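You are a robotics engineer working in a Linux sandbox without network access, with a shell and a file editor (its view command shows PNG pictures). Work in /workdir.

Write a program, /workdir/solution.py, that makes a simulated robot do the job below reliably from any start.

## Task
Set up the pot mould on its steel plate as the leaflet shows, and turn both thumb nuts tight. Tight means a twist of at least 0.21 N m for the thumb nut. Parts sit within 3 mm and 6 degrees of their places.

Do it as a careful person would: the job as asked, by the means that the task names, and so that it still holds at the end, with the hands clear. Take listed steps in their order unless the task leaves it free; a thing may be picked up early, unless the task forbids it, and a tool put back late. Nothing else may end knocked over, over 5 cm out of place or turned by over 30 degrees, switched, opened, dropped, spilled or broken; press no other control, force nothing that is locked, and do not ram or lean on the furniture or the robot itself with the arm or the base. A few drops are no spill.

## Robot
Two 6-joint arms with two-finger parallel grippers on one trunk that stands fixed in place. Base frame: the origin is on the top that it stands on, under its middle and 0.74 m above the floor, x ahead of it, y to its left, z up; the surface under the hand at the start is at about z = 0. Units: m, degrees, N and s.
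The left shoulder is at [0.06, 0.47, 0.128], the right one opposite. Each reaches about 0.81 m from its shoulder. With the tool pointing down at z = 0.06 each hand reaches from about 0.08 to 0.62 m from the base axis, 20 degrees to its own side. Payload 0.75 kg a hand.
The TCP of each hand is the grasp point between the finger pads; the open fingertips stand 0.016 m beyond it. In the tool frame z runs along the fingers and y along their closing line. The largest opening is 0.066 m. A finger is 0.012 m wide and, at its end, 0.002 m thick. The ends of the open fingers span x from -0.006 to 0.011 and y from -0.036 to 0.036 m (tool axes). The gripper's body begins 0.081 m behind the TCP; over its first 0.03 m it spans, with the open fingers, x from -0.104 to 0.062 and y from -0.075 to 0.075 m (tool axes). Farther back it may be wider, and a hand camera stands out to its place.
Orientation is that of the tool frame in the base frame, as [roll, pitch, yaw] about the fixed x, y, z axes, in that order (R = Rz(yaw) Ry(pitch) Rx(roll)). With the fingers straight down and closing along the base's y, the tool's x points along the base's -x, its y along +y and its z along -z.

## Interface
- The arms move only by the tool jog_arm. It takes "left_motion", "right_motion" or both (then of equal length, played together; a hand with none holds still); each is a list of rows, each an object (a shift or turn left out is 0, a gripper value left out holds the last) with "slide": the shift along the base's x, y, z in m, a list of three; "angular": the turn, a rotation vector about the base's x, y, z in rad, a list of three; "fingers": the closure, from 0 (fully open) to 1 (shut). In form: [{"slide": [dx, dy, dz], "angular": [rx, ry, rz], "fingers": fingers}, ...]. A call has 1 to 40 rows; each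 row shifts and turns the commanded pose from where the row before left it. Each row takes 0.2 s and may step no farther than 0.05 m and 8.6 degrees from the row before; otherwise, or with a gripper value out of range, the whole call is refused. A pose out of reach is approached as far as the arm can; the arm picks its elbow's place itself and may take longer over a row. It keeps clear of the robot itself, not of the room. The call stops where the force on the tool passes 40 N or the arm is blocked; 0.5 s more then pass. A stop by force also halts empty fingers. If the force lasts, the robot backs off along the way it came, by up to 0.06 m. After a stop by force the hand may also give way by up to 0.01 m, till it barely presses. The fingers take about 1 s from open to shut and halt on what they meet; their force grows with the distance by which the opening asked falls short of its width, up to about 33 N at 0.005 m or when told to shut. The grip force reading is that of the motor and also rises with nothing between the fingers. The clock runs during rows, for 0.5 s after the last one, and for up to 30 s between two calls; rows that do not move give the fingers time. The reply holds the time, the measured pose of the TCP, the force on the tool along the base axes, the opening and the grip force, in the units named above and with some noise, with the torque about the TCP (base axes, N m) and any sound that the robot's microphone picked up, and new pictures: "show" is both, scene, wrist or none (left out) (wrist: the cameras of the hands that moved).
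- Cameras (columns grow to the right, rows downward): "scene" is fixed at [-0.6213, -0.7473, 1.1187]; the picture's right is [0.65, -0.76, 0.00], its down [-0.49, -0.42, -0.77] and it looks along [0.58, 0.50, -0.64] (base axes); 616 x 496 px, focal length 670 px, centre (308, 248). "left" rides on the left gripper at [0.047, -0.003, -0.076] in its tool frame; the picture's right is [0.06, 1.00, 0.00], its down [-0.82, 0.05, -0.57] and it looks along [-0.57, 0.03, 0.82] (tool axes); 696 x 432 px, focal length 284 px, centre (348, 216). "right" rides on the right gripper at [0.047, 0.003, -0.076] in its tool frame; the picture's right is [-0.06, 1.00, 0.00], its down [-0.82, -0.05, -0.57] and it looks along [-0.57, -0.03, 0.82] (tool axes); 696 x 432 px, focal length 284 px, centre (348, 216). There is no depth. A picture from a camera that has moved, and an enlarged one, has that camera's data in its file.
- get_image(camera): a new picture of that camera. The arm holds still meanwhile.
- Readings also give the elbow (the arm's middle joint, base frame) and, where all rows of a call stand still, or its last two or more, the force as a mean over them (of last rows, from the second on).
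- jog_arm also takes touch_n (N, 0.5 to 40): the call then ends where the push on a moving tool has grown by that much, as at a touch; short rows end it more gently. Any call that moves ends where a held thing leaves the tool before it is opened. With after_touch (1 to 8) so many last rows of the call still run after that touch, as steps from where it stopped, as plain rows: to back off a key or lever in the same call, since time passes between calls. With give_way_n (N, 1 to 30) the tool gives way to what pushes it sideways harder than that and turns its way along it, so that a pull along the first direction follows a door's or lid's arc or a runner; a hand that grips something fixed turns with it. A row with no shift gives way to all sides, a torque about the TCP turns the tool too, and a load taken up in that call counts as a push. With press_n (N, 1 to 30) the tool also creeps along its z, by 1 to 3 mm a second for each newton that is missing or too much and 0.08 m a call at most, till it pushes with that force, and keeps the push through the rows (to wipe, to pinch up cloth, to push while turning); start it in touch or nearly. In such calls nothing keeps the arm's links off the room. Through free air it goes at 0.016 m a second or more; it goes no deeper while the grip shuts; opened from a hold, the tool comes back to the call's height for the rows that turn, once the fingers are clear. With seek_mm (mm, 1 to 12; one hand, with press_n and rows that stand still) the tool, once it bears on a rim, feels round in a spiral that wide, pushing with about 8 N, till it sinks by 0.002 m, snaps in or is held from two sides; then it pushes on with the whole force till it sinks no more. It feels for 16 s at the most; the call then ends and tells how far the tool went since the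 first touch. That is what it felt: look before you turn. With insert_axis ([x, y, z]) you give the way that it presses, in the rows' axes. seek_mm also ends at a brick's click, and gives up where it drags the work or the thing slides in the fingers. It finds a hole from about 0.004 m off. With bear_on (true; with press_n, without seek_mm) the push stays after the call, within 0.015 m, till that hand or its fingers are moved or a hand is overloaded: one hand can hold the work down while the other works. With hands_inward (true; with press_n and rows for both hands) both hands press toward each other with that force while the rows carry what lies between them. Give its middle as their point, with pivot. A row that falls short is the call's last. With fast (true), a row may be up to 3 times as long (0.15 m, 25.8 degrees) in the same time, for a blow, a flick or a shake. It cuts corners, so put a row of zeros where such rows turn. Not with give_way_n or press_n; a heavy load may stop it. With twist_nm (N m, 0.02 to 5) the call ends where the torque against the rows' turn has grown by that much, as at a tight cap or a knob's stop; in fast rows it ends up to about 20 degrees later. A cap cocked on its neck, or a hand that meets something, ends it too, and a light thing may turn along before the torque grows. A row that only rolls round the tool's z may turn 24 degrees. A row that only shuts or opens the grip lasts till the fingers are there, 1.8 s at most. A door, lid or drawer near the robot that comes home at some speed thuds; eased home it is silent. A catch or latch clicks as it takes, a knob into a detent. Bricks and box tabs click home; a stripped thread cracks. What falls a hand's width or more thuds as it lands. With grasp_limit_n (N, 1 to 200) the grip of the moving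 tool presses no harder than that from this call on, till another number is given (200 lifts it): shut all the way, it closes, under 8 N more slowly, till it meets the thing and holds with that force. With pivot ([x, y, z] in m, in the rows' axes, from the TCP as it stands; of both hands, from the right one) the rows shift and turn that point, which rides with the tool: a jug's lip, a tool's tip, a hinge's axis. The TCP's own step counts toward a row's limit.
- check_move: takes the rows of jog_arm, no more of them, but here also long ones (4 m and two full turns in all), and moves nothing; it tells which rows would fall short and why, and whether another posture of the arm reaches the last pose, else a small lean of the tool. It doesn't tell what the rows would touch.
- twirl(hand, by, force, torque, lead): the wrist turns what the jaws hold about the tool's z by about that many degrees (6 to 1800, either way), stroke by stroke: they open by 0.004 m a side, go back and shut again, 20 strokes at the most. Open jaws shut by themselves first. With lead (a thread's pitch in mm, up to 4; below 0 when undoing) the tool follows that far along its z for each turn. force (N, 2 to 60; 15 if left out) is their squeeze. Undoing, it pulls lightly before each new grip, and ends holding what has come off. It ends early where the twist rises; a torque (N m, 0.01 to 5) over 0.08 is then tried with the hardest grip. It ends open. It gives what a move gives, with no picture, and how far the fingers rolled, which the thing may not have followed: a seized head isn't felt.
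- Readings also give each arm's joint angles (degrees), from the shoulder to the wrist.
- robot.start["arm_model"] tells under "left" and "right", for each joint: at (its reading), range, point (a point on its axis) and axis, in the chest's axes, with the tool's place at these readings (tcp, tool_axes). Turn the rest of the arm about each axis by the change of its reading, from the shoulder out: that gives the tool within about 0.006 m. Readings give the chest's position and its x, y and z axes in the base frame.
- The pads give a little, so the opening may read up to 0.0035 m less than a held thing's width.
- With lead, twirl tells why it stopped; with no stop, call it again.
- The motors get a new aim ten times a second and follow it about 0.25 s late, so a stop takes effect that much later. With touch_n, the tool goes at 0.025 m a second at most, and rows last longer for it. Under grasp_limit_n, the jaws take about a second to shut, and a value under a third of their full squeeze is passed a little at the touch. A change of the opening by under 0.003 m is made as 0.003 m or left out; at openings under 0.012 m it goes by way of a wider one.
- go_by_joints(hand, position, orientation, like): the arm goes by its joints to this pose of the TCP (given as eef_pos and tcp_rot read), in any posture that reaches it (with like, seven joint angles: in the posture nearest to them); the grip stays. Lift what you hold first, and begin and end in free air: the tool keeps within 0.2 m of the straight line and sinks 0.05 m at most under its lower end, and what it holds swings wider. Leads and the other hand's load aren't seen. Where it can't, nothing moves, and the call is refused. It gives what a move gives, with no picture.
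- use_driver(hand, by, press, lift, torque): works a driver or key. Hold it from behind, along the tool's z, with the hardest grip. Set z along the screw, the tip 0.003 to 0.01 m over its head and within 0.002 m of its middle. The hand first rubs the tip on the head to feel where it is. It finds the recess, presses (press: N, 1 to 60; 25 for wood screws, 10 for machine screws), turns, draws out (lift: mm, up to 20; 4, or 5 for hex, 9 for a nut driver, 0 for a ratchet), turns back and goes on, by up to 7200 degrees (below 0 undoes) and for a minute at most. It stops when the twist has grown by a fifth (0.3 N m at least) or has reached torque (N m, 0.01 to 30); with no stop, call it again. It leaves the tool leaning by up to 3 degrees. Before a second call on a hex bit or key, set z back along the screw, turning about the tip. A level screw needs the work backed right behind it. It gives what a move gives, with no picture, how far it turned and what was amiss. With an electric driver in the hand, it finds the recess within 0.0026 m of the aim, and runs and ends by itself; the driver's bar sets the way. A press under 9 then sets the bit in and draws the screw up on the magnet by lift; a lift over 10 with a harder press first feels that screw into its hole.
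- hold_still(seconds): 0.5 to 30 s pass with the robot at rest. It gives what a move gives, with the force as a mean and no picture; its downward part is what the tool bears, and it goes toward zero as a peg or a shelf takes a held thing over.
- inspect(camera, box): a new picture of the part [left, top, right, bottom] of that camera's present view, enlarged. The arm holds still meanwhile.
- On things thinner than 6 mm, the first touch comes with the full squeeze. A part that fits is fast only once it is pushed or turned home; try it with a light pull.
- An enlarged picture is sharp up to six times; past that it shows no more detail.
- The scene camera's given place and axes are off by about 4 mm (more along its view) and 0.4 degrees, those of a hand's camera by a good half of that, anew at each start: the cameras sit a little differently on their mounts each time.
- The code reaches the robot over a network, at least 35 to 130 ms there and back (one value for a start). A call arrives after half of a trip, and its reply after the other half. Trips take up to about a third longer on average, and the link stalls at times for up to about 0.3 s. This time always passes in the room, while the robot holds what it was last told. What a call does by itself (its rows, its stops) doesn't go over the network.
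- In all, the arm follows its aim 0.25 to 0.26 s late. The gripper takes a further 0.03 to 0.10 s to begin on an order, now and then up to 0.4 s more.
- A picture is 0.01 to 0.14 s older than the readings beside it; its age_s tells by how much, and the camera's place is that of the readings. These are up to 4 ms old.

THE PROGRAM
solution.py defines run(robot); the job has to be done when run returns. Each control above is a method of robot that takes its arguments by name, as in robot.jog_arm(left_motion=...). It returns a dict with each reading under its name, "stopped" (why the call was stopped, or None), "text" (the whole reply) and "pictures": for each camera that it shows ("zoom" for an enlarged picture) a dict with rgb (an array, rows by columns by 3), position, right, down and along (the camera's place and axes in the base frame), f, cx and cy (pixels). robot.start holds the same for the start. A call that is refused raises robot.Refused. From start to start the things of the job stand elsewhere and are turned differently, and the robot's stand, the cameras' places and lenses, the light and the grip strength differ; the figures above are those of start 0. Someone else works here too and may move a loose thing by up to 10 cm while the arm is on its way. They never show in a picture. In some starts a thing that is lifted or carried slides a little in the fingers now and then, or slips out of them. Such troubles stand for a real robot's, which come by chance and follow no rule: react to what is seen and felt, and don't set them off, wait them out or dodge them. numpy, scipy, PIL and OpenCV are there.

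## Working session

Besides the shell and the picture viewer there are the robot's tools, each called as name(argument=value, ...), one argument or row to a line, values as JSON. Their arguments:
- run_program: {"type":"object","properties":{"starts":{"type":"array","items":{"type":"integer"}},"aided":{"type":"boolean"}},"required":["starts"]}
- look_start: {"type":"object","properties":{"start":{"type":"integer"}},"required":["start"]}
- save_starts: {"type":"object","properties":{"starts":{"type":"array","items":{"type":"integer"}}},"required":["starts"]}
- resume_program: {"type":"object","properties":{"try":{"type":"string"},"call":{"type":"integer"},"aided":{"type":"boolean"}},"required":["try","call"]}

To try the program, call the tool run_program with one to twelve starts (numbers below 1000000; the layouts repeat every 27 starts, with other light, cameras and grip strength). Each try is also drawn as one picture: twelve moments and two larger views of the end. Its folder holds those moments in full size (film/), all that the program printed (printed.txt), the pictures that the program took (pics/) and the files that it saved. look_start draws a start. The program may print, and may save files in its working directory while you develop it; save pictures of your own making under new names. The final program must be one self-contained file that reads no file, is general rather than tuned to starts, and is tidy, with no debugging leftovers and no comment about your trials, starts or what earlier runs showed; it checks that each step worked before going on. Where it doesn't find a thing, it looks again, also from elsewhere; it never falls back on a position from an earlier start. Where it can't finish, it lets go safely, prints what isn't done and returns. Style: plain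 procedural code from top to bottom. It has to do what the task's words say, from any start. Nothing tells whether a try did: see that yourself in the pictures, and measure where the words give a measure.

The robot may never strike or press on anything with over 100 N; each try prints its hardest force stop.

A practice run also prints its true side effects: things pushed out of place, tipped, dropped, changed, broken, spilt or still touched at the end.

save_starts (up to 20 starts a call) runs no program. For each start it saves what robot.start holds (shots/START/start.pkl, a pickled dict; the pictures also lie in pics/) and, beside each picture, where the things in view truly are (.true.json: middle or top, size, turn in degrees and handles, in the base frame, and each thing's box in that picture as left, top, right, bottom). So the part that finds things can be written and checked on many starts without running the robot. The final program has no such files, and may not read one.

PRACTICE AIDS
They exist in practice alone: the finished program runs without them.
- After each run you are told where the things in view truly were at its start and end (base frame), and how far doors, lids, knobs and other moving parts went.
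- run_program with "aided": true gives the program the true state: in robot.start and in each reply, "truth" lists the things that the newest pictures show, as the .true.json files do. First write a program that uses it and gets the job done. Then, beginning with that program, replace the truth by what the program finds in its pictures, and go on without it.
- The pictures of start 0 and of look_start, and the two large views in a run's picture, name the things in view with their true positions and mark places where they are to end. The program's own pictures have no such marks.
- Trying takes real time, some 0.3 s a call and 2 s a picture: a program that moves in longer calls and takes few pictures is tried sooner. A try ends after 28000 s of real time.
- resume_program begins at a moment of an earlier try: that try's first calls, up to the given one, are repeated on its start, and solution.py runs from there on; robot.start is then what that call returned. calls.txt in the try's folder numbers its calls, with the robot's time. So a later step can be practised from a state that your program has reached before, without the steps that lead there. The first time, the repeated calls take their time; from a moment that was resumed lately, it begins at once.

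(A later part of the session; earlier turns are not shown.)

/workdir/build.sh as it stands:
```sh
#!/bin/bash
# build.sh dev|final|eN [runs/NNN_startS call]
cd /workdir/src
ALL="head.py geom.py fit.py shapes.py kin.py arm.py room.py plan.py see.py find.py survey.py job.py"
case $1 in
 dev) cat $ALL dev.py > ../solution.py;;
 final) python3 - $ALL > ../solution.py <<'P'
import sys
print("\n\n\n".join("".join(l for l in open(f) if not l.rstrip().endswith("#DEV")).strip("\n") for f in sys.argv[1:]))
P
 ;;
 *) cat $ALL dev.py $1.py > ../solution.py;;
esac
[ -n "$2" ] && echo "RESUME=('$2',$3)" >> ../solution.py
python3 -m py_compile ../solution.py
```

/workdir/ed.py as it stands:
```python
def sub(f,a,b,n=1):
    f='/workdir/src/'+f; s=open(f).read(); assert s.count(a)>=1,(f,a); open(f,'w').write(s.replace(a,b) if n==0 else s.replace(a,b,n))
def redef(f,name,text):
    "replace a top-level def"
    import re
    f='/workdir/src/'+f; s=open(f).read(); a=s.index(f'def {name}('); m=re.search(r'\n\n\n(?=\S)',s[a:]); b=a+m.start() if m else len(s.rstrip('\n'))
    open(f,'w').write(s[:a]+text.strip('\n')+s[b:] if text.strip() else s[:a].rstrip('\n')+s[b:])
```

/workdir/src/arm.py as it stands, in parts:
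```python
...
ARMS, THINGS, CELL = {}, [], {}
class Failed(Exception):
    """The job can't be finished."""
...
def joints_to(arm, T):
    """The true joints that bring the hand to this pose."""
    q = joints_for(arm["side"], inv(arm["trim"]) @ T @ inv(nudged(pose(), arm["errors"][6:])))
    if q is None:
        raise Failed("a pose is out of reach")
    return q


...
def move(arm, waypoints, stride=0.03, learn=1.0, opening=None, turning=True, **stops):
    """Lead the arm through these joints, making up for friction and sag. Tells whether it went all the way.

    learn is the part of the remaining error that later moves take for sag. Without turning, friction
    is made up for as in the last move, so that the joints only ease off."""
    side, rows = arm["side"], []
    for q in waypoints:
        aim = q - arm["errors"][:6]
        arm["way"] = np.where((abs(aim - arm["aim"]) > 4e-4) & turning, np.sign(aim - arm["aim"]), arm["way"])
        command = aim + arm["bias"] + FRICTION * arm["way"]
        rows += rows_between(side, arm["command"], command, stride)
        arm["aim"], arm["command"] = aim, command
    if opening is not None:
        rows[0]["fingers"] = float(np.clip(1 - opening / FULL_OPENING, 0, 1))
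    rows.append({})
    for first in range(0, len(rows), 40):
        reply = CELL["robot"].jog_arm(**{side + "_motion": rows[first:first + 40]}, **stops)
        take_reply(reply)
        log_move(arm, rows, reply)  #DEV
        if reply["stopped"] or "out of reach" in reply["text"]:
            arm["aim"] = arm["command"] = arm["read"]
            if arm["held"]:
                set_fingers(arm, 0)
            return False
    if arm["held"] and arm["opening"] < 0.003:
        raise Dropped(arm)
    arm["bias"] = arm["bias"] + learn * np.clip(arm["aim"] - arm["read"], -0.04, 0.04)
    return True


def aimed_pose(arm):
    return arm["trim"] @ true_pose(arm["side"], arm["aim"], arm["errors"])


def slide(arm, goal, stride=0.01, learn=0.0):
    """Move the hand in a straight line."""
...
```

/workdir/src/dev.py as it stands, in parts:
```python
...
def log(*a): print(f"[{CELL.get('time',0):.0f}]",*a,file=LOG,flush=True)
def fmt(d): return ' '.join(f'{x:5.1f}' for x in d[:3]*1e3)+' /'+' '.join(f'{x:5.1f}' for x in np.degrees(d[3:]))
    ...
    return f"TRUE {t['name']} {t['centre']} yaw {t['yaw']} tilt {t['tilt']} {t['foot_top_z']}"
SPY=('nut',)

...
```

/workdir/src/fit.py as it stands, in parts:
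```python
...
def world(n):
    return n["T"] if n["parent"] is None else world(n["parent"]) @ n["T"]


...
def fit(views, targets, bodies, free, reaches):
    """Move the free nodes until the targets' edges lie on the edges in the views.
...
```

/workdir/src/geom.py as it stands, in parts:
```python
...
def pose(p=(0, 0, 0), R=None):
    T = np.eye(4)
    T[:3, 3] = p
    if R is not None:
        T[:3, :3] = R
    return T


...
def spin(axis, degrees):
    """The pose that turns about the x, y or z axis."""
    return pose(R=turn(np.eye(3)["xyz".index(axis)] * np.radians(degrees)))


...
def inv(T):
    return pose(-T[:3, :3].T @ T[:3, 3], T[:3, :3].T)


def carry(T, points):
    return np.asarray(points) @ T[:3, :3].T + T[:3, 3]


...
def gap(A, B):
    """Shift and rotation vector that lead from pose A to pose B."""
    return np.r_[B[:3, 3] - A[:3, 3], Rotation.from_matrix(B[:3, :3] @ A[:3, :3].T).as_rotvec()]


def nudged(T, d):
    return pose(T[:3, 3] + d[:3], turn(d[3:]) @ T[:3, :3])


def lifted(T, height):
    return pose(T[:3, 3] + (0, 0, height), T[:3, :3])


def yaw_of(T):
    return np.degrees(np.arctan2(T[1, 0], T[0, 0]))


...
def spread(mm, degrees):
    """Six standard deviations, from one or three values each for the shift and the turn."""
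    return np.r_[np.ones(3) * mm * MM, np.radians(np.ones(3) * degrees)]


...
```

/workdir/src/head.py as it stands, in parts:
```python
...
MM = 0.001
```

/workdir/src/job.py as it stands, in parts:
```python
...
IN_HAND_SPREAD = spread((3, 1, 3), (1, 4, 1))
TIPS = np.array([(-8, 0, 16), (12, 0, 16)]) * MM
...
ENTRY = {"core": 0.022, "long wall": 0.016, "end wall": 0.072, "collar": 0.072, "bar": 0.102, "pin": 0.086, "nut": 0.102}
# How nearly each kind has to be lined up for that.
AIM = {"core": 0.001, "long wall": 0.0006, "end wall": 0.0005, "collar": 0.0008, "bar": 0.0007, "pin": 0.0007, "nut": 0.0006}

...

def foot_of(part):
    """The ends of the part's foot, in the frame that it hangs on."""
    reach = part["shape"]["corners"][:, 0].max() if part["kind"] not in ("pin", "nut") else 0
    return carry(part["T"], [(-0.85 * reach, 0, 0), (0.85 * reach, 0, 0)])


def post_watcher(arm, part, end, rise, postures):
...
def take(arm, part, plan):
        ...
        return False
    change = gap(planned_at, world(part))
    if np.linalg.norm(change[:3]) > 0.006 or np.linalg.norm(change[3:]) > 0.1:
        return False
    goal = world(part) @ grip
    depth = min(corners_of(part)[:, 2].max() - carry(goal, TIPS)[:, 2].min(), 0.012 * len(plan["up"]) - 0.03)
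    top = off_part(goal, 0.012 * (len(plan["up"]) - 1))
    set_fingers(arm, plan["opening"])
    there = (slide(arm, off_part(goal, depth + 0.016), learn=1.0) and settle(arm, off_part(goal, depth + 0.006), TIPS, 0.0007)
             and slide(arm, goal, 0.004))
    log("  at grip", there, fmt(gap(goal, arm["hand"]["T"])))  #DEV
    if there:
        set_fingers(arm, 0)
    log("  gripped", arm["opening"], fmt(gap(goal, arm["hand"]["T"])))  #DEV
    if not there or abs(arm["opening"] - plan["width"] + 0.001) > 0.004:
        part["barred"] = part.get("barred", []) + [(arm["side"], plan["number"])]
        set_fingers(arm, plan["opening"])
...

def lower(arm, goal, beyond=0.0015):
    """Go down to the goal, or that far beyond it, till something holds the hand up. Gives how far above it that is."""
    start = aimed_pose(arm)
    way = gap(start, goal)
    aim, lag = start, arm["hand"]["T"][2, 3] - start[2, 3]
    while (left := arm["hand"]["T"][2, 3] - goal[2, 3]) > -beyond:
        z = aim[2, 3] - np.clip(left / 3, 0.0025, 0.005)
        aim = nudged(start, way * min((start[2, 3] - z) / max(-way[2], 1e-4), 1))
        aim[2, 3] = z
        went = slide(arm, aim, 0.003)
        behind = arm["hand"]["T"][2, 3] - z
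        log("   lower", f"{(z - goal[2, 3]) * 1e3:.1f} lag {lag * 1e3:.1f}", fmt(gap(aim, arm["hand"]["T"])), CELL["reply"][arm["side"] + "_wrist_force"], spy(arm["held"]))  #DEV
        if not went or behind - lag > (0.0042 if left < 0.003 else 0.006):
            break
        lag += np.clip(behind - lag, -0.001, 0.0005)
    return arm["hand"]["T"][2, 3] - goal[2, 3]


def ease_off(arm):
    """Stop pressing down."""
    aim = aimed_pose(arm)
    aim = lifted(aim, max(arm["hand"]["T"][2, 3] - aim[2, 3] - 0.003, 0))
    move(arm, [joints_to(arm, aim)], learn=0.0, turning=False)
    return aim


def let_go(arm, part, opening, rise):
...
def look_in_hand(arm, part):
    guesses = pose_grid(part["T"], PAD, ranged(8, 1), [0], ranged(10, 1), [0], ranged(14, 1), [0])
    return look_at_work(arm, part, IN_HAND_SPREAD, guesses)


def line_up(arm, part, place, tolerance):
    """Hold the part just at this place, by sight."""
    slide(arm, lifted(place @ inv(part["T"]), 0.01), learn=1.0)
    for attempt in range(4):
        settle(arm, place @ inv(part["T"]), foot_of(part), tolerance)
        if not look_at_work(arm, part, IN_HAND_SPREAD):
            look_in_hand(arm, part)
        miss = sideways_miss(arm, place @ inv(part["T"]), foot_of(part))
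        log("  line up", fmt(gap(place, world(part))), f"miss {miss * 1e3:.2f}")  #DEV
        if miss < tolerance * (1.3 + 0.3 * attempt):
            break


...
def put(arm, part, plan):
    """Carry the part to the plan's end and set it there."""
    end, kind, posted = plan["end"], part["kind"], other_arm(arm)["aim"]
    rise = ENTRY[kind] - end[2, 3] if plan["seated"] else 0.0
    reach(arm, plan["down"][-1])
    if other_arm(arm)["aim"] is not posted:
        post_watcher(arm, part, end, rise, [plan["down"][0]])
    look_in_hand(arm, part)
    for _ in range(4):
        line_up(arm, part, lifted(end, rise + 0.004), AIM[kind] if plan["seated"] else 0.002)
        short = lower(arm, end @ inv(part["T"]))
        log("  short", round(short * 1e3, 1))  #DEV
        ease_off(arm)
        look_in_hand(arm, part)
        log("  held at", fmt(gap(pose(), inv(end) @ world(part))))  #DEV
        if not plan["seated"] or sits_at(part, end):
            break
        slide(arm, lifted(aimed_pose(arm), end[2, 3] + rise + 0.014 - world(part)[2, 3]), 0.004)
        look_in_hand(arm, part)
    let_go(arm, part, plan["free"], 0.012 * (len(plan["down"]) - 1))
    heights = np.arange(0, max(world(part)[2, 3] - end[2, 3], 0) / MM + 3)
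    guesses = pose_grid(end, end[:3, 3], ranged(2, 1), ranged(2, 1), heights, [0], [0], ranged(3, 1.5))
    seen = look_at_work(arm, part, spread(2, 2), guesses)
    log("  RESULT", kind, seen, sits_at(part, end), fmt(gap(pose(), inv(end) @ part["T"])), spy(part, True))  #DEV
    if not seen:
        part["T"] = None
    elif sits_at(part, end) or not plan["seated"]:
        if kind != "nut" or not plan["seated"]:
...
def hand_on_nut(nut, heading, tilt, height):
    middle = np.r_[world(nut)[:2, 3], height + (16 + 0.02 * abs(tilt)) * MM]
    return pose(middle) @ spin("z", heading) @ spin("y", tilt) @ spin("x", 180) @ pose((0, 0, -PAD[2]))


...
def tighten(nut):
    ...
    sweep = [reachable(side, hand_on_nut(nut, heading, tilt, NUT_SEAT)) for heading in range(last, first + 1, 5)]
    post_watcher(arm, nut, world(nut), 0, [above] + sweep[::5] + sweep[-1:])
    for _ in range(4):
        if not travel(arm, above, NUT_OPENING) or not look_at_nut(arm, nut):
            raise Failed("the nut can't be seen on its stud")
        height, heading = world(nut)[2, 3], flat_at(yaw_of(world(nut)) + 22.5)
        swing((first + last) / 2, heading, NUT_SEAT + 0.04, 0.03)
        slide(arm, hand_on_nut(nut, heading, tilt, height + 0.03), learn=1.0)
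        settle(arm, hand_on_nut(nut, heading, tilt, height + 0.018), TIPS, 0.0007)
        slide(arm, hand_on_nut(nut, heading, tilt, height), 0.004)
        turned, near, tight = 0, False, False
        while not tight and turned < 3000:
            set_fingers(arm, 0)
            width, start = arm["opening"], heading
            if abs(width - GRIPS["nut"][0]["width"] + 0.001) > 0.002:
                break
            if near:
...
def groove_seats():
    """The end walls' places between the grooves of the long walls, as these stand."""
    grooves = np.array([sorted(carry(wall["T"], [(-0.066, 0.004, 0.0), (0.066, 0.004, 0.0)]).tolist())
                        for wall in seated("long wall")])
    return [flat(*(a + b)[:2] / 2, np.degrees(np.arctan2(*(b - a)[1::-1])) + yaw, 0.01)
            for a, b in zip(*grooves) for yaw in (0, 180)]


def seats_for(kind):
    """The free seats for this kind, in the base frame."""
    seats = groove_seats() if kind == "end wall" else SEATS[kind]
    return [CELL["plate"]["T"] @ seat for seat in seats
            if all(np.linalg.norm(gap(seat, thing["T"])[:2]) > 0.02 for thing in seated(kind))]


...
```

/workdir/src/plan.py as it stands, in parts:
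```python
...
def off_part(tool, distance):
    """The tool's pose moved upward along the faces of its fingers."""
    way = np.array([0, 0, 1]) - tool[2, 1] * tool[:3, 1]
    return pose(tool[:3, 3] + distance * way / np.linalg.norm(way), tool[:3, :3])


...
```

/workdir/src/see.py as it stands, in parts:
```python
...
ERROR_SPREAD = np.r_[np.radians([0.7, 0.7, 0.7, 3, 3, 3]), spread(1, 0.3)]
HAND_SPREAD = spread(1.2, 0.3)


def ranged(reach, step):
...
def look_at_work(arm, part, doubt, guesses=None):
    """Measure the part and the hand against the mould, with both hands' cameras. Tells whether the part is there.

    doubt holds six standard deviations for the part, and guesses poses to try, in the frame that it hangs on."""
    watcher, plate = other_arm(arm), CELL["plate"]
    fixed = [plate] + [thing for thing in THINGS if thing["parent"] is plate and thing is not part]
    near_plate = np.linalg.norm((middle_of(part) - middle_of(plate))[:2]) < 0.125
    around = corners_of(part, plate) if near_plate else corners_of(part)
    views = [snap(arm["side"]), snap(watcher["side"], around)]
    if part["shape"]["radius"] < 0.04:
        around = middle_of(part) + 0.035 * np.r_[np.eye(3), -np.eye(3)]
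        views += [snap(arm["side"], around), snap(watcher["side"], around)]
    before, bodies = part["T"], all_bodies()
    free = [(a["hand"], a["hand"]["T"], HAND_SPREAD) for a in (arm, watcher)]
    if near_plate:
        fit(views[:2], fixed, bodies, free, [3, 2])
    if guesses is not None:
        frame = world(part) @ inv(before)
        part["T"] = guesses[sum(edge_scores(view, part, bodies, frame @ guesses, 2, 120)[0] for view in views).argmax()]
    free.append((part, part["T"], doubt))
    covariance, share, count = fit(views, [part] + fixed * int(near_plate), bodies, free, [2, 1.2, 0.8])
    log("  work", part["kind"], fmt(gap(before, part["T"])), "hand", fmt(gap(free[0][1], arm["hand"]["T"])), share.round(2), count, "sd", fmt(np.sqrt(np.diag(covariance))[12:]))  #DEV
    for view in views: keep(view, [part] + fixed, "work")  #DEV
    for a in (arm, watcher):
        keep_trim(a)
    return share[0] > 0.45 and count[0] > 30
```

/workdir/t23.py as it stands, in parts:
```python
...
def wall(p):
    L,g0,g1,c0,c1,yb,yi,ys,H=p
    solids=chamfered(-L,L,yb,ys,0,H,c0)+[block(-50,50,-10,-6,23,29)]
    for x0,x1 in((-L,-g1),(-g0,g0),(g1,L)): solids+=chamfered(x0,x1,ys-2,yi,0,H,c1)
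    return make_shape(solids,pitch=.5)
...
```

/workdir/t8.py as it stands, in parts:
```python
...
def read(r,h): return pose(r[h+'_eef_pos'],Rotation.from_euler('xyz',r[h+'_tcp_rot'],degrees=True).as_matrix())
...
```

```bash
cd /workdir; cp -r src src_bak2
python3 - <<'P'
from ed import *
redef('arm.py','sideways_miss','''
def gauge(place, along, across):
    """The matrix that gives a sideways miss in units of what is allowed (mm) along and across the place."""
    return spin("z", -yaw_of(place))[:2, :2] / MM / [[along], [across]]


def sideways_miss(arm, goal, points, allowed):
    """How far these points of the tool frame lie beside their places at the goal, by this gauge."""
    return np.linalg.norm((carry(arm["hand"]["T"], points) - carry(goal, points))[:, :2] @ allowed.T, axis=1).max()
''')
redef('arm.py','settle','''
def settle(arm, goal, points, allowed):
    """Come down on the goal with every joint sliding, again and again, till the points are over their places.

    Tells whether the arm could move freely."""
    q, above = joints_to(arm, goal), joints_to(arm, lifted(goal, 0.01))
    run_up = above - np.where(q >= above - 4e-4, 1, -1) * np.radians(0.55)
    for attempt in range(10):
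        if attempt:
            learn_sag(arm, max(1 / attempt, 0.3))
        if not move(arm, [run_up, run_up, above, above, (above + q) / 2, q], 0.008, 0.0):
            return False
        miss = max(sideways_miss(arm, goal, points, allowed), abs(gap(arm["hand"]["T"], goal)[2]) / 0.0025)
        log("   settle", fmt(gap(goal, arm["hand"]["T"])), f"miss {miss:.2f}")  #DEV
        if miss < 1 + 0.1 * attempt:
            break
    return True


def dip(arm, depth):
    """Go straight down in one brisk move, in which the joints don't stick."""
    start = aimed_pose(arm)
    return move(arm, [joints_to(arm, lifted(start, -depth * share)) for share in (0.5, 1)[int(depth < 0.006):]], 0.01, 0.0)
''')
sub('arm.py','''    arm["bias"] = arm["bias"] + learn * np.clip(arm["aim"] - arm["read"], -0.04, 0.04)
    return True
''','''    learn_sag(arm, learn)
    return True


def learn_sag(arm, share):
    arm["bias"] = arm["bias"] + share * np.clip(arm["aim"] - arm["read"], -0.04, 0.04)
''')
sub('job.py','''# How nearly each kind has to be lined up for that.
AIM = {"core": 0.001, "long wall": 0.0006, "end wall": 0.0005, "collar": 0.0008, "bar": 0.0007, "pin": 0.0007, "nut": 0.0006}''',
'''# How nearly (mm) each kind has to be lined up for that, along and across itself.
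AIM = {"core": (1, 1), "long wall": (0.7, 0.6), "end wall": (1, 0.4), "collar": (0.8, 0.8), "bar": (0.6, 0.6),
       "pin": (0.6, 0.6), "nut": (0.6, 0.6)}''')
redef('job.py','foot_of','''
def foot_of(part):
    """The corners of the part's foot, in the frame that it hangs on."""
    x, y = 0.85 * part["shape"]["corners"][:, :2].max(0)
    return carry(part["T"], [(-x, -y, 0), (-x, y, 0), (x, -y, 0), (x, y, 0)])
''')
sub('job.py','settle(arm, off_part(goal, depth + 0.006), TIPS, 0.0007)','settle(arm, off_part(goal, depth + 0.006), TIPS, gauge(goal, 1.2, 0.7))')
sub('job.py','''settle(arm, hand_on_nut(nut, heading, tilt, height + 0.018), TIPS, 0.0007)''','''settle(arm, hand_on_nut(nut, heading, tilt, height + 0.018), TIPS, gauge(pose(), 0.7, 0.7))''')
redef('job.py','lower','''
def lower(arm, goal, beyond=0.0015):
    """Go down to the goal, or that far beyond it, till something holds the hand up."""
    start = aimed_pose(arm)
    way = gap(start, goal)
    z, lag = start[2, 3], arm["hand"]["T"][2, 3] - start[2, 3]
    while (left := arm["hand"]["T"][2, 3] - goal[2, 3]) > -beyond:
        z -= 0.0045
        aim = nudged(start, way * min((start[2, 3] - z) / np.clip(-way[2], 1e-4, 0.015), 1))
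        aim[2, 3] = z
        went = move(arm, [joints_to(arm, aim)], 0.01, 0.0)
        behind = arm["hand"]["T"][2, 3] - z
        log("   lower", f"{(z - goal[2, 3]) * 1e3:.1f} lag {lag * 1e3:.1f}", fmt(gap(aim, arm["hand"]["T"])), CELL["reply"][arm["side"] + "_wrist_force"])  #DEV
        if not went or behind - lag > (0.004 if left < 0.004 else 0.006):
            break
        lag += np.clip(behind - lag, -0.001, 0.0005)
''')
redef('job.py','line_up','''
def place_for(part, plan):
    """Where the part is to go, by what was last seen of the mould."""
    places = seats_for(part["kind"]) if plan["seated"] else [plan["end"]]
    return min(places, key=lambda place: np.linalg.norm(gap(place, plan["end"])))


def line_up(arm, part, plan, height):
    """Hold the part this high over its place, by sight."""
    allowed = gauge(plan["end"], *AIM[part["kind"]]) if plan["seated"] else gauge(plan["end"], 2.5, 2.5)
    goal = lifted(place_for(part, plan), height) @ inv(part["T"])
    slide(arm, lifted(goal, 0.01), learn=1.0)
    for attempt in range(4):
        settle(arm, goal, foot_of(part), allowed)
        follow_part(arm, part)
        goal = lifted(place_for(part, plan), height) @ inv(part["T"])
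        miss = sideways_miss(arm, goal, foot_of(part), allowed)
        log("  line up", fmt(gap(pose(), inv(place_for(part, plan)) @ lifted(world(part), -height))), f"miss {miss:.2f}")  #DEV
        if miss < 1.2 + 0.3 * attempt:
            break


def enter(arm, part, mouth):
    """Dip the part, lined up, into its seat, whose mouth is at this height. Tells whether its whole foot went in."""
    depth = world(part)[2, 3] - mouth + 0.0048
    for step in (depth, 0.004):
        if not dip(arm, step):
            break
        follow_part(arm, part)
        depths = mouth - carry(arm["hand"]["T"], foot_of(part))[:, 2]
        log("  dip", part["kind"], (depths * 1e3).round(1), fmt(gap(pose(), inv(place_for(part, {"seated": True, "end": world(part)})) @ world(part))))  #DEV
        if depths.min() > 0.003:
            return True
        if np.ptp(depths) > 0.003:
            break
    return False
''')
sub('job.py','''def place_for(''','''def follow_part(arm, part):
    """Measure the held part again after a small move."""
    return look_at_work(arm, part, IN_HAND_SPREAD) or look_in_hand(arm, part)


def place_for(''')
s=open('src/job.py').read()
a=s.index('''    for _ in range(4):
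        line_up(arm, part, lifted(end'''); b=s.index('''    let_go(arm, part, plan["free"]''')
s=s[:a]+'''    for _ in range(10):
        line_up(arm, part, plan, rise + 0.004)
        if not plan["seated"] or enter(arm, part, ENTRY[kind]):
            break
        slide(arm, lifted(aimed_pose(arm), 0.02), 0.004)
        look_in_hand(arm, part)
    else:
        raise Failed(f"the {kind} doesn't go into its seat")
    for _ in range(3):
        lower(arm, place_for(part, plan) @ inv(part["T"]))
        ease_off(arm)
        look_in_hand(arm, part)
        end = place_for(part, plan)
        log("  held at", fmt(gap(pose(), inv(end) @ world(part))))  #DEV
        if world(part)[2, 3] < end[2, 3] + 0.004:
            break
'''+s[b:]
open('src/job.py','w').write(s)
sub('job.py','[(-0.066, 0.004, 0.0), (0.066, 0.004, 0.0)]','[(-0.066, 0.004, 0.04), (0.066, 0.004, 0.04)]')
sub('see.py','''    free.append((part, part["T"], doubt))
''','''    free.append((part, part["T"], doubt))
    if near_plate and part["kind"] in ("end wall", "collar"):
        free += [(wall, wall["T"], WALL_PLAY) for wall in fixed if wall["kind"] == "long wall"]
    walls = [(n, n["T"]) for n, _, _ in free[3:]]  #DEV
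''')
sub('see.py','''fmt(np.sqrt(np.diag(covariance))[12:]))  #DEV''','''[fmt(gap(T, n["T"])) for n, T in walls])  #DEV''')
sub('see.py','count, "sd", ','count, ')
sub('see.py','covariance, share, count = fit(views, [part] + fixed','_, share, count = fit(views, [part] + fixed')
sub('see.py','HAND_SPREAD = spread(1.2, 0.3)\n','HAND_SPREAD = spread(1.2, 0.3)\nWALL_PLAY = spread((0.7, 0.7, 0.02), (0.7, 0.02, 0.3))\n')
P
grep -n "CK\|PLAN" runs/024_start34/log.txt | head -14 | cut -c1-100;  grep -n "CK\|PLAN" runs/024_start40/log.txt | head -14 | cut -c1-100
```

```text
68:[96] CK 43
69:[96] PLAN core right seated tilt 0 cost 0.1 [ 0.217 -0.366 -0.   ] [ 0.324 -0.063  0.01 ]
71:k14 [113] CK 47
72:[113] PLAN core right seated tilt 10 cost 0.3 [ 0.208 -0.369 -0.   ] [ 0.324 -0.063  0.01 ]
95:[166] CK 83
96:[166] PLAN long wall left seated tilt 20 cost 1.1 [0.26  0.242 0.   ] [ 0.278 -0.068  0.01 ]
140:[267] CK 143
141:[267] PLAN long wall left seated tilt 20 cost 1.5 [0.131 0.241 0.   ] [ 0.37  -0.057  0.01 ]
196:[400] CK 214
197:[400] PLAN end wall left seated tilt 0 cost 0.3 [0.321 0.332 0.   ] [0.316 0.002 0.01 ]
238:[490] CK 268
239:[490] PLAN end wall left transfer tilt 0 cost 2.8 [ 0.334  0.197 -0.   ] [ 0.09 -0.    0.  ]
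258:[538] CK 300
259:[538] PLAN end wall right seated tilt 0 cost 0.1 [ 0.091 -0.001  0.   ] [ 0.332 -0.129  0.01 ]
91:[112] CK 48
92:[112] PLAN core right seated tilt 0 cost 0.1 [ 0.004 -0.241 -0.   ] [ 0.324 -0.053  0.01 ]
117:[174] CK 86
118:[174] PLAN long wall left seated tilt 10 cost 0.3 [ 0.212  0.227 -0.   ] [ 0.278 -0.051  0.01 ]
144:[242] CK 125
145:[242] PLAN long wall left seated tilt 28 cost 1.6 [ 0.119  0.253 -0.   ] [ 0.37  -0.055  0.01 ]
147:k32 [249] CK 129
148:[249] PLAN long wall left seated tilt 28 cost 1.6 [0.125 0.242 0.   ] [ 0.37  -0.055  0.01 ]
180:[332] CK 174
181:[332] PLAN end wall left seated tilt 0 cost 0.3 [ 0.27   0.151 -0.   ] [0.327 0.013 0.01 ]
221:[420] CK 227
222:[420] PLAN end wall left transfer tilt 0 cost 3.0 [ 0.307  0.296 -0.   ] [ 0.09 -0.    0.  ]
241:[470] CK 259
242:[470] PLAN end wall right seated tilt 10 cost 0.3 [ 0.091 -0.001  0.   ] [ 0.321 -0.119  0.01 ]
```

```bash
cd /workdir; sed -i "s/^SPY=('nut',)/SPY=()/" src/dev.py; ./build.sh dev
```

```text
(no output)
```

run_program(
  starts=[34,38,40,39,47,29,33,43],
  aided=true,
)

```text
start 34: the program ran to its end; ended at 1041 s after 636 calls; force stops 0; side effects: none; picture: runs/030_start34/film.png
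truly, at the start (base frame, m): mould plate middle [0.326, -0.064, 0.051], turned -83.0 degrees; mould core middle [0.21, -0.37, 0.023], turned 111.0 degrees; long wall middle [0.133, 0.242, 0.031], turned -76.0 degrees; end wall middle [0.324, 0.332, 0.031], turned -92.0 degrees; long wall middle [0.269, 0.238, 0.031], turned 73.0 degrees; end wall middle [0.337, 0.195, 0.031], turned -79.0 degrees; collar middle [0.48, -0.358, 0.006], turned -121.0 degrees; clamp bar middle [0.151, -0.1, 0.007], turned 86.0 degrees; drain pin middle [0.365, 0.395, 0.03], turned 125.0 degrees; drain pin middle [0.396, 0.124, 0.03], turned -21.0 degrees; thumb nut middle [0.466, -0.052, 0.009], turned 98.0 degrees; thumb nut middle [0.262, 0.124, 0.009], turned -79.0 degrees; pin holder middle [0.418, 0.305, 0.011], turned -90.0 degrees; leaflet middle [0.597, 0.236, 0.133], turned -90.0 degrees
truly, at the end (base frame, m): mould plate middle [0.33, -0.047, 0.051], turned -85.0 degrees; mould core middle [0.33, -0.047, 0.033], turned 94.0 degrees; long wall middle [0.377, -0.043, 0.041], turned 94.0 degrees; end wall middle [0.324, 0.019, 0.041], turned -175.0 degrees; long wall middle [0.282, -0.051, 0.041], turned -85.0 degrees; end wall middle [0.335, -0.113, 0.041], turned -175.0 degrees; collar middle [0.33, -0.047, 0.046], turned -85.0 degrees; clamp bar middle [0.33, -0.047, 0.079], turned 95.0 degrees; drain pin middle [0.328, -0.022, 0.074], turned 71.0 degrees; drain pin middle [0.332, -0.073, 0.074], turned -25.0 degrees; thumb nut middle [0.466, -0.052, 0.009], turned 98.0 degrees; thumb nut middle [0.321, 0.061, 0.102], turned 2.0 degrees; pin holder middle [0.418, 0.305, 0.011], turned -90.0 degrees; leaflet middle [0.597, 0.236, 0.133], turned -90.0 degrees
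Not done: the nut can't be seen on its stud

start 38: the program ran to its end; ended at 614 s after 370 calls; force stops 0; side effects: none; picture: runs/030_start38/film.png
truly, at the start (base frame, m): mould plate middle [0.277, 0.006, 0.051], turned -92.0 degrees; mould core middle [0.021, -0.242, 0.023], turned 112.0 degrees; long wall middle [0.049, 0.252, 0.031], turned 159.0 degrees; end wall middle [0.267, 0.332, 0.031], turned -105.0 degrees; long wall middle [0.193, 0.291, 0.031], turned -87.0 degrees; end wall middle [0.395, 0.103, 0.031], turned -87.0 degrees; collar middle [0.437, -0.304, 0.006], turned -173.0 degrees; clamp bar middle [0.146, -0.018, 0.007], turned -97.0 degrees; drain pin middle [0.264, 0.2, 0.03], turned 138.0 degrees; drain pin middle [0.443, -0.039, 0.03], turned 81.0 degrees; thumb nut middle [0.373, 0.206, 0.009], turned -10.0 degrees; thumb nut middle [0.494, -0.067, 0.009], turned -25.0 degrees; leaflet middle [0.541, 0.234, 0.133], turned -90.0 degrees; pin holder middle [0.368, 0.355, 0.011], turned -90.0 degrees
truly, at the end (base frame, m): mould plate middle [0.277, 0.006, 0.051], turned -92.0 degrees; mould core middle [0.277, 0.007, 0.033], turned 88.0 degrees; long wall middle [0.229, 0.008, 0.041], turned -92.0 degrees; end wall middle [0.28, 0.072, 0.041], turned 178.0 degrees; long wall middle [0.357, 0.003, 0.025], turned 88.0 degrees; end wall middle [0.275, -0.056, 0.041], turned 3.0 degrees; collar middle [0.269, 0.006, 0.029], turned -92.0 degrees; clamp bar middle [0.146, -0.018, 0.007], turned -97.0 degrees; drain pin middle [0.264, 0.2, 0.03], turned 138.0 degrees; drain pin middle [0.443, -0.039, 0.03], turned 81.0 degrees; thumb nut middle [0.373, 0.206, 0.009], turned -10.0 degrees; thumb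 nut middle [0.494, -0.067, 0.009], turned -25.0 degrees; leaflet middle [0.541, 0.234, 0.133], turned -90.0 degrees
Not done: no hand can bring the collar to its seat

start 40: the program ran to its end; ended at 558 s after 323 calls; force stops 0; side effects: mould side is still touched; picture: runs/030_start40/film.png
truly, at the start (base frame, m): mould plate middle [0.329, -0.051, 0.051], turned -92.0 degrees; mould core middle [0.011, -0.244, 0.023], turned -85.0 degrees; long wall middle [0.123, 0.24, 0.031], turned -45.0 degrees; end wall middle [0.303, 0.297, 0.031], turned -106.0 degrees; long wall middle [0.208, 0.227, 0.031], turned -91.0 degrees; end wall middle [0.269, 0.151, 0.031], turned -85.0 degrees; collar middle [0.321, -0.33, 0.006], turned 111.0 degrees; clamp bar middle [0.177, -0.053, 0.007], turned -99.0 degrees; drain pin middle [0.274, 0.391, 0.03], turned -106.0 degrees; drain pin middle [0.414, 0.181, 0.03], turned -48.0 degrees; thumb nut middle [0.38, 0.122, 0.009], turned 98.0 degrees; thumb nut middle [0.489, -0.069, 0.009], turned -110.0 degrees; pin holder middle [0.368, 0.305, 0.011], turned -90.0 degrees; leaflet middle [0.546, 0.306, 0.133], turned -90.0 degrees
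truly, at the end (base frame, m): mould plate middle [0.329, -0.051, 0.051], turned -92.0 degrees; mould core middle [0.328, -0.051, 0.033], turned -91.0 degrees; long wall middle [0.379, -0.051, 0.06], turned 89.0 degrees; end wall middle [0.303, 0.297, 0.031], turned -106.0 degrees; long wall middle [0.281, -0.051, 0.041], turned -92.0 degrees; end wall middle [0.269, 0.151, 0.031], turned -85.0 degrees; collar middle [0.321, -0.33, 0.006], turned 111.0 degrees; clamp bar middle [0.177, -0.053, 0.007], turned -99.0 degrees; drain pin middle [0.274, 0.391, 0.03], turned -106.0 degrees; drain pin middle [0.414, 0.181, 0.03], turned -48.0 degrees; thumb nut middle [0.38, 0.122, 0.009], turned 98.0 degrees; thumb nut middle [0.489, -0.069, 0.009], turned -110.0 degrees; pin holder middle [0.368, 0.305, 0.011], turned -90.0 degrees; leaflet middle [0.546, 0.306, 0.133], turned -90.0 degrees
Not done: the long wall doesn't go into its seat

start 39: the program ran to its end; ended at 1753 s after 855 calls; force stops 0; side effects: none; picture: runs/030_start39/film.png
truly, at the start (base frame, m): mould plate middle [0.396, -0.082, 0.051], turned 1.0 degrees; mould core middle [0.029, -0.233, 0.023], turned -18.0 degrees; long wall middle [0.06, 0.348, 0.031], turned -172.0 degrees; end wall middle [0.236, 0.323, 0.031], turned -97.0 degrees; long wall middle [0.196, 0.229, 0.031], turned 90.0 degrees; end wall middle [0.33, 0.061, 0.031], turned -102.0 degrees; collar middle [0.424, -0.324, 0.006], turned 18.0 degrees; clamp bar middle [0.105, -0.018, 0.007], turned -87.0 degrees; drain pin middle [-0.045, 0.238, 0.03], turned 15.0 degrees; drain pin middle [0.252, 0.062, 0.03], turned -134.0 degrees; thumb nut middle [0.143, 0.146, 0.009], turned -85.0 degrees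; thumb nut middle [0.189, -0.192, 0.009], turned -118.0 degrees; leaflet middle [0.476, 0.308, 0.133], turned -91.0 degrees; pin holder middle [0.318, 0.305, 0.011], turned -90.0 degrees
truly, at the end (base frame, m): mould plate middle [0.396, -0.082, 0.051], turned 1.0 degrees; mould core middle [0.395, -0.082, 0.033], turned 1.0 degrees; long wall middle [0.394, -0.034, 0.041], turned -178.0 degrees; end wall middle [0.461, -0.079, 0.041], turned 92.0 degrees; long wall middle [0.397, -0.129, 0.041], turned 2.0 degrees; end wall middle [0.33, -0.083, 0.041], turned -89.0 degrees; collar middle [0.396, -0.081, 0.046], turned 2.0 degrees; clamp bar middle [0.395, -0.082, 0.079], turned -179.0 degrees; drain pin middle [0.369, -0.082, 0.074], turned 10.0 degrees; drain pin middle [0.421, -0.081, 0.074], turned -159.0 degrees; thumb nut middle [0.504, -0.079, 0.095], turned -160.0 degrees; thumb nut middle [0.288, -0.084, 0.095], turned -150.0 degrees; leaflet middle [0.476, 0.308, 0.133], turned -91.0 degrees; pin holder middle [0.318, 0.305, 0.011], turned -90.0 degrees

start 47: the program ran to its end; ended at 1727 s after 891 calls; force stops 0; side effects: none; picture: runs/030_start47/film.png
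truly, at the start (base frame, m): mould plate middle [0.478, -0.096, 0.051], turned 3.0 degrees; mould core middle [0.094, -0.182, 0.023], turned 87.0 degrees; long wall middle [0.216, 0.22, 0.031], turned -90.0 degrees; end wall middle [0.366, 0.214, 0.031], turned -92.0 degrees; long wall middle [0.121, 0.136, 0.031], turned -78.0 degrees; end wall middle [0.416, 0.072, 0.031], turned -122.0 degrees; collar middle [0.385, -0.371, 0.006], turned -34.0 degrees; clamp bar middle [0.212, 0.004, 0.007], turned -85.0 degrees; drain pin middle [0.416, 0.211, 0.03], turned 138.0 degrees; drain pin middle [0.219, 0.346, 0.03], turned -147.0 degrees; thumb nut middle [0.309, 0.031, 0.009], turned -113.0 degrees; thumb nut middle [0.295, 0.159, 0.009], turned 8.0 degrees; pin holder middle [0.418, 0.305, 0.011], turned -90.0 degrees; leaflet middle [0.595, 0.25, 0.133], turned -92.0 degrees
truly, at the end (base frame, m): mould plate middle [0.475, -0.097, 0.051], turned 4.0 degrees; mould core middle [0.475, -0.097, 0.033], turned 4.0 degrees; long wall middle [0.479, -0.145, 0.041], turned 4.0 degrees; end wall middle [0.409, -0.101, 0.041], turned -86.0 degrees; long wall middle [0.472, -0.049, 0.041], turned -176.0 degrees; end wall middle [0.541, -0.092, 0.041], turned 94.0 degrees; collar middle [0.475, -0.097, 0.046], turned 4.0 degrees; clamp bar middle [0.475, -0.096, 0.079], turned -176.0 degrees; drain pin middle [0.501, -0.095, 0.074], turned 72.0 degrees; drain pin middle [0.449, -0.098, 0.074], turned 94.0 degrees; thumb nut middle [0.367, -0.105, 0.095], turned -151.0 degrees; thumb nut middle [0.295, 0.159, 0.009], turned 8.0 degrees; pin holder middle [0.418, 0.305, 0.011], turned -90.0 degrees; leaflet middle [0.595, 0.25, 0.133], turned -92.0 degrees
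Not done: no hand can bring the nut to its seat

start 29: the program ran to its end; ended at 811 s after 475 calls; force stops 0; side effects: mould end is still touched; picture: runs/030_start29/film.png
truly, at the start (base frame, m): mould plate middle [0.301, -0.048, 0.051], turned -12.0 degrees; mould core middle [0.016, -0.145, 0.023], turned -101.0 degrees; long wall middle [0.128, 0.236, 0.031], turned -86.0 degrees; end wall middle [0.25, 0.327, 0.031], turned -113.0 degrees; long wall middle [0.188, 0.285, 0.031], turned -94.0 degrees; end wall middle [0.307, 0.17, 0.031], turned -65.0 degrees; collar middle [0.342, -0.278, 0.006], turned 0.0 degrees; clamp bar middle [0.094, 0.001, 0.007], turned -91.0 degrees; drain pin middle [0.282, 0.449, 0.03], turned 83.0 degrees; drain pin middle [0.076, 0.258, 0.03], turned -101.0 degrees; thumb nut middle [0.152, 0.103, 0.009], turned -162.0 degrees; thumb nut middle [-0.048, 0.211, 0.009], turned 172.0 degrees; leaflet middle [0.467, 0.371, 0.133], turned -94.0 degrees; pin holder middle [0.318, 0.355, 0.011], turned -90.0 degrees
truly, at the end (base frame, m): mould plate middle [0.301, -0.048, 0.051], turned -12.0 degrees; mould core middle [0.301, -0.048, 0.033], turned 168.0 degrees; long wall middle [0.311, -0.002, 0.041], turned 168.0 degrees; end wall middle [0.238, -0.034, 0.109], turned -102.0 degrees; long wall middle [0.291, -0.096, 0.041], turned -12.0 degrees; end wall middle [0.237, -0.035, 0.041], turned -102.0 degrees; collar middle [0.342, -0.278, 0.006], turned 0.0 degrees; clamp bar middle [0.094, 0.001, 0.007], turned -91.0 degrees; drain pin middle [0.282, 0.449, 0.03], turned 83.0 degrees; drain pin middle [0.076, 0.258, 0.03], turned -101.0 degrees; thumb nut middle [0.152, 0.103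, 0.009], turned -162.0 degrees; thumb nut middle [-0.048, 0.211, 0.009], turned 172.0 degrees; pin holder middle [0.318, 0.355, 0.011], turned -90.0 degrees
Not done: the end wall doesn't go into its seat

start 33: the program ran to its end; ended at 1208 s after 714 calls; force stops 2, the hardest at 40 N; side effects: none; picture: runs/030_start33/film.png
truly, at the start (base frame, m): mould plate middle [0.327, -0.029, 0.051], turned -92.0 degrees; mould core middle [0.522, -0.107, 0.023], turned 130.0 degrees; long wall middle [0.129, 0.272, 0.031], turned -6.0 degrees; end wall middle [0.318, 0.278, 0.031], turned -81.0 degrees; long wall middle [0.143, 0.158, 0.031], turned -125.0 degrees; end wall middle [0.311, 0.165, 0.031], turned -97.0 degrees; collar middle [0.41, -0.305, 0.006], turned 133.0 degrees; clamp bar middle [0.201, -0.061, 0.007], turned -95.0 degrees; drain pin middle [0.417, 0.206, 0.03], turned 148.0 degrees; drain pin middle [0.353, 0.171, 0.03], turned 81.0 degrees; thumb nut middle [0.265, 0.386, 0.009], turned 5.0 degrees; thumb nut middle [0.419, 0.154, 0.009], turned 64.0 degrees; pin holder middle [0.418, 0.305, 0.011], turned -90.0 degrees; leaflet middle [0.591, 0.244, 0.133], turned -91.0 degrees
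truly, at the end (base frame, m): mould plate middle [0.331, -0.025, 0.051], turned -93.0 degrees; mould core middle [0.331, -0.025, 0.033], turned 87.0 degrees; long wall middle [0.378, -0.028, 0.041], turned 87.0 degrees; end wall middle [0.334, 0.041, 0.041], turned -3.0 degrees; long wall middle [0.283, -0.023, 0.041], turned -93.0 degrees; end wall middle [0.327, -0.091, 0.041], turned 177.0 degrees; collar middle [0.331, -0.026, 0.046], turned 87.0 degrees; clamp bar middle [0.331, -0.026, 0.079], turned -93.0 degrees; drain pin middle [0.329, -0.051, 0.074], turned 113.0 degrees; drain pin middle [0.332, 0.001, 0.074], turned 60.0 degrees; thumb nut middle [0.265, 0.386, 0.009], turned 5.0 degrees; thumb nut middle [0.337, 0.082, 0.1], turned 4.0 degrees; pin holder middle [0.418, 0.305, 0.011], turned -90.0 degrees; leaflet middle [0.591, 0.244, 0.133], turned -91.0 degrees
Not done: the nut can't be seen on its stud

start 43: the program ran to its end; ended at 1160 s after 649 calls; force stops 0; side effects: none; picture: runs/030_start43/film.png
truly, at the start (base frame, m): mould plate middle [0.182, -0.065, 0.051], turned -93.0 degrees; mould core middle [0.046, -0.282, 0.023], turned -90.0 degrees; long wall middle [-0.106, 0.24, 0.031], turned 110.0 degrees; end wall middle [0.084, 0.262, 0.031], turned -87.0 degrees; long wall middle [0.048, 0.192, 0.031], turned 94.0 degrees; end wall middle [0.229, 0.147, 0.031], turned -92.0 degrees; collar middle [0.296, -0.339, 0.006], turned 48.0 degrees; clamp bar middle [-0.128, -0.27, 0.007], turned 113.0 degrees; drain pin middle [0.002, 0.309, 0.03], turned 101.0 degrees; drain pin middle [0.168, 0.353, 0.03], turned 135.0 degrees; thumb nut middle [0.317, 0.051, 0.009], turned 136.0 degrees; thumb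 nut middle [0.325, -0.054, 0.009], turned 51.0 degrees; leaflet middle [0.365, 0.309, 0.133], turned -94.0 degrees; pin holder middle [0.218, 0.305, 0.011], turned -90.0 degrees
truly, at the end (base frame, m): mould plate middle [0.14, -0.061, 0.051], turned -79.0 degrees; mould core middle [0.139, -0.061, 0.033], turned -79.0 degrees; long wall middle [0.093, -0.07, 0.041], turned -79.0 degrees; end wall middle [0.152, -0.127, 0.041], turned 8.0 degrees; long wall middle [0.274, -0.062, 0.008], turned 84.0 degrees; end wall middle [0.127, 0.004, 0.041], turned 11.0 degrees; collar middle [0.134, -0.062, 0.022], turned 101.0 degrees; clamp bar middle [0.139, -0.061, 0.079], turned 101.0 degrees; drain pin middle [0.144, -0.086, 0.074], turned 47.0 degrees; drain pin middle [0.134, -0.036, 0.074], turned 160.0 degrees; thumb nut middle [0.317, 0.051, 0.009], turned 136.0 degrees; thumb nut middle [0.16, -0.167, 0.095], turned 61.0 degrees; pin holder middle [0.218, 0.305, 0.011], turned -90.0 degrees; leaflet middle [0.365, 0.309, 0.133], turned -94.0 degrees
Not done: the nut can't be seen on its stud
```

```bash
cd /workdir; for s in 34 33 43; do echo == $s; awk '/PLAN tighten/{f=1} f' runs/030_start$s/log.txt | grep -v settle | cut -c1-230 | head -32; done
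```

```text
== 34
[954] PLAN tighten left 0 315 645
[964]   work nut  -0.0  -0.1  -0.0 /  0.4  -0.3  -0.0 hand  -1.1   0.1  -1.1 /  0.0  -0.4   0.4 [0.95 0.77 0.91 0.83 0.56 0.66 0.89 0.85 0.42 0.64 0.85] [469. 437. 376.  65.  25. 262. 578. 298. 769.  80. 127.] []
[1009]    stroke 614 316 False 0.08 0.0288  -0.1   0.6  -0.2 /  0.2   0.6   0.0 
[1032]   work nut   0.6   0.6   1.2 /  2.0  -1.7  22.0 hand   2.3  -0.7   0.3 / -0.1   0.9   0.2 [0.36 0.23 0.38 0.28 0.   0.24 0.25 0.29 0.34 0.36 0.34] [472. 424. 336.  32.   0. 374. 397. 326. 609.  56.  77.] []
k204 k205 k206 k207 [1032]   RESULT tighten False False -107.5  -0.0  93.5 /  2.3  -1.2  -6.6 TRUE thumb nut [0.321, 0.061, 0.102] yaw 2.0 tilt 0 [0.093, 0.111]
[1041]   work nut   0.0  -0.2   8.5 /  0.5   2.0 -16.3 hand  -0.3   0.1   0.8 / -0.3   0.4  -0.1 [0.28 0.23 0.21 0.23 0.38 0.14 0.24 0.35 0.32 0.2  0.27] [474. 496. 363.  64.  24. 275. 596. 313. 780.  85. 124.] []
k208 k209 k210 k211 [1041] FAILED the nut can't be seen on its stud
[1041] END real 936 cpu 122
== 33
[1063] PLAN tighten left 0 320 650
[1072]   work nut   0.1  -0.1   0.5 / -0.2  -0.2  -0.4 hand   0.4  -0.3  -0.9 /  0.0   0.1  -0.1 [0.95 0.89 0.84 0.83 0.46 0.5  0.81 0.52 0.61 0.   0.79] [491. 414. 352.  53. 252.   8. 447. 311. 503.   0.  67.] []
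[1108]    stroke 605 320 False 0.06 0.0289  -0.1   0.2  -1.2 / -1.2   1.6   0.0 
[1143]    stroke 635 321 False 0.08 0.0289   1.0   5.2  -3.4 / -0.3   2.2   0.0 
[1178]    stroke 636 321 False 0.09 0.0289   3.3   5.6  -2.5 / -0.3   1.9   0.0 
[1200]   work nut   0.4  -0.5  -4.5 /  0.7  -0.4   4.4 hand  -2.2  -2.2  -2.3 / -0.2  -0.3   0.9 [0.2  0.35 0.45 0.05 0.37 0.   0.09 0.39 0.38 0.   0.3 ] [450. 362. 256.  22. 345.   0. 276. 350. 249.   0.  46.] []
k225 k226 k227 k228 [1200]   RESULT tighten False False -107.7  -0.6  86.1 /  0.7  -0.3 -10.3 TRUE thumb nut [0.337, 0.082, 0.1] yaw 4.0 tilt 0 [0.091, 0.109]
[1207]   work nut   0.8  -0.8   0.3 /  1.0   0.6  -9.6 hand   3.4  -2.4  -0.0 / -0.1   1.6  -0.2 [0.21 0.34 0.17 0.11 0.46 0.42 0.14 0.38 0.27 0.   0.28] [463. 424. 375.  64. 322.  12. 383. 349. 470.   0.  69.] []
k229 k230 k231 k232 [1207] FAILED the nut can't be seen on its stud
[1207] END real 1059 cpu 136
== 43
[871] PLAN tighten right 0 85 410
[881]   work nut   0.4  -0.1  -0.1 /  0.0   0.0   0.1 hand   0.1  -1.9  -0.6 /  0.7  -0.1   0.0 [0.95 0.91 0.31 0.93 0.61 0.32 0.86 0.68 0.32 0.5  0.89] [442. 518. 343.  58. 217.  25. 541. 211. 516.  50. 117.] []
[919]    stroke 379 85 False 0.07 0.0287  -0.0  -1.7  -2.9 /  0.5  -1.6  -0.0 
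[956]    stroke 400 85 False 0.06 0.0287  -0.2  -3.5  -5.7 / -0.2  -1.4   0.0 
[992]    stroke 400 85 False 0.03 0.0287  -0.1  -3.0  -4.5 / -0.3  -1.3   0.0 
[1029]    stroke 400 85 False 0.08 0.0287  -0.3  -3.3  -3.7 / -0.1  -1.3   0.0 
[1066]    stroke 400 85 False 0.01 0.0287  -0.3  -3.3  -2.4 / -0.1  -1.3   0.0 
[1102]    stroke 400 84 False 0.02 0.0287  -0.6  -3.6  -1.1 / -0.2  -1.3   0.0 
[1138]   !! right 65 ['stopped in row 23 (right hand): the torque grew by the amount asked; the commanded pose is now the measured one']
[1138]    stroke 399 95 True -0.23 0.0287  -0.1  -3.3  -0.5 /  0.1  -1.4   0.0 
[1142]   !! right 57 ['stopped in row 13 (right hand): the arm was blocked; the commanded pose is now the measured one']
[1148]   !! right 88 ['stopped in row 10 (right hand): the held thing left the tool; the commanded pose is now the measured one']
[1148]   work nut  -1.0  -0.1   0.1 /  0.2  -0.2   0.2 hand  -1.1   0.9  -0.4 / -0.4  -0.2  -1.2 [0.97 0.81 0.54 0.61 0.8  0.   0.93 0.79 0.24 0.3  0.8 ] [442. 208. 148.  80. 271.   0. 376. 247. 444.  43. 104.] []
k216 k217 k218 k219 [1148]   RESULT tighten False True 108.4   0.2  86.1 /  0.0  -0.3  76.4 TRUE thumb nut [0.177, -0.174, 0.095] yaw 29.0 tilt 0 [0.086, 0.104]
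[1152]   !! right 25 ['stopped in row 7 (right hand): the arm was blocked (hand on something outside); the commanded pose is now the measured one']
[1154]   !! right 23 ['stopped in row 6 (right hand): the arm was blocked (hand on something outside); the commanded pose is now the measured one']
[1159]   work nut  -0.1   0.2   6.9 / -0.2   0.1 -21.1 hand   0.2  -0.7   2.7 / -0.3  -0.1   0.4 [0.24 0.09 0.2  0.23 0.13 0.19 0.16 0.2  0.16 0.32 0.21] [442. 549. 363.  65. 275.  26. 482. 372. 581.  69. 141.] []
k220 k221 k222 k223 [1159] FAILED the nut can't be seen on its stud
[1159] END real 1119 cpu 136
```

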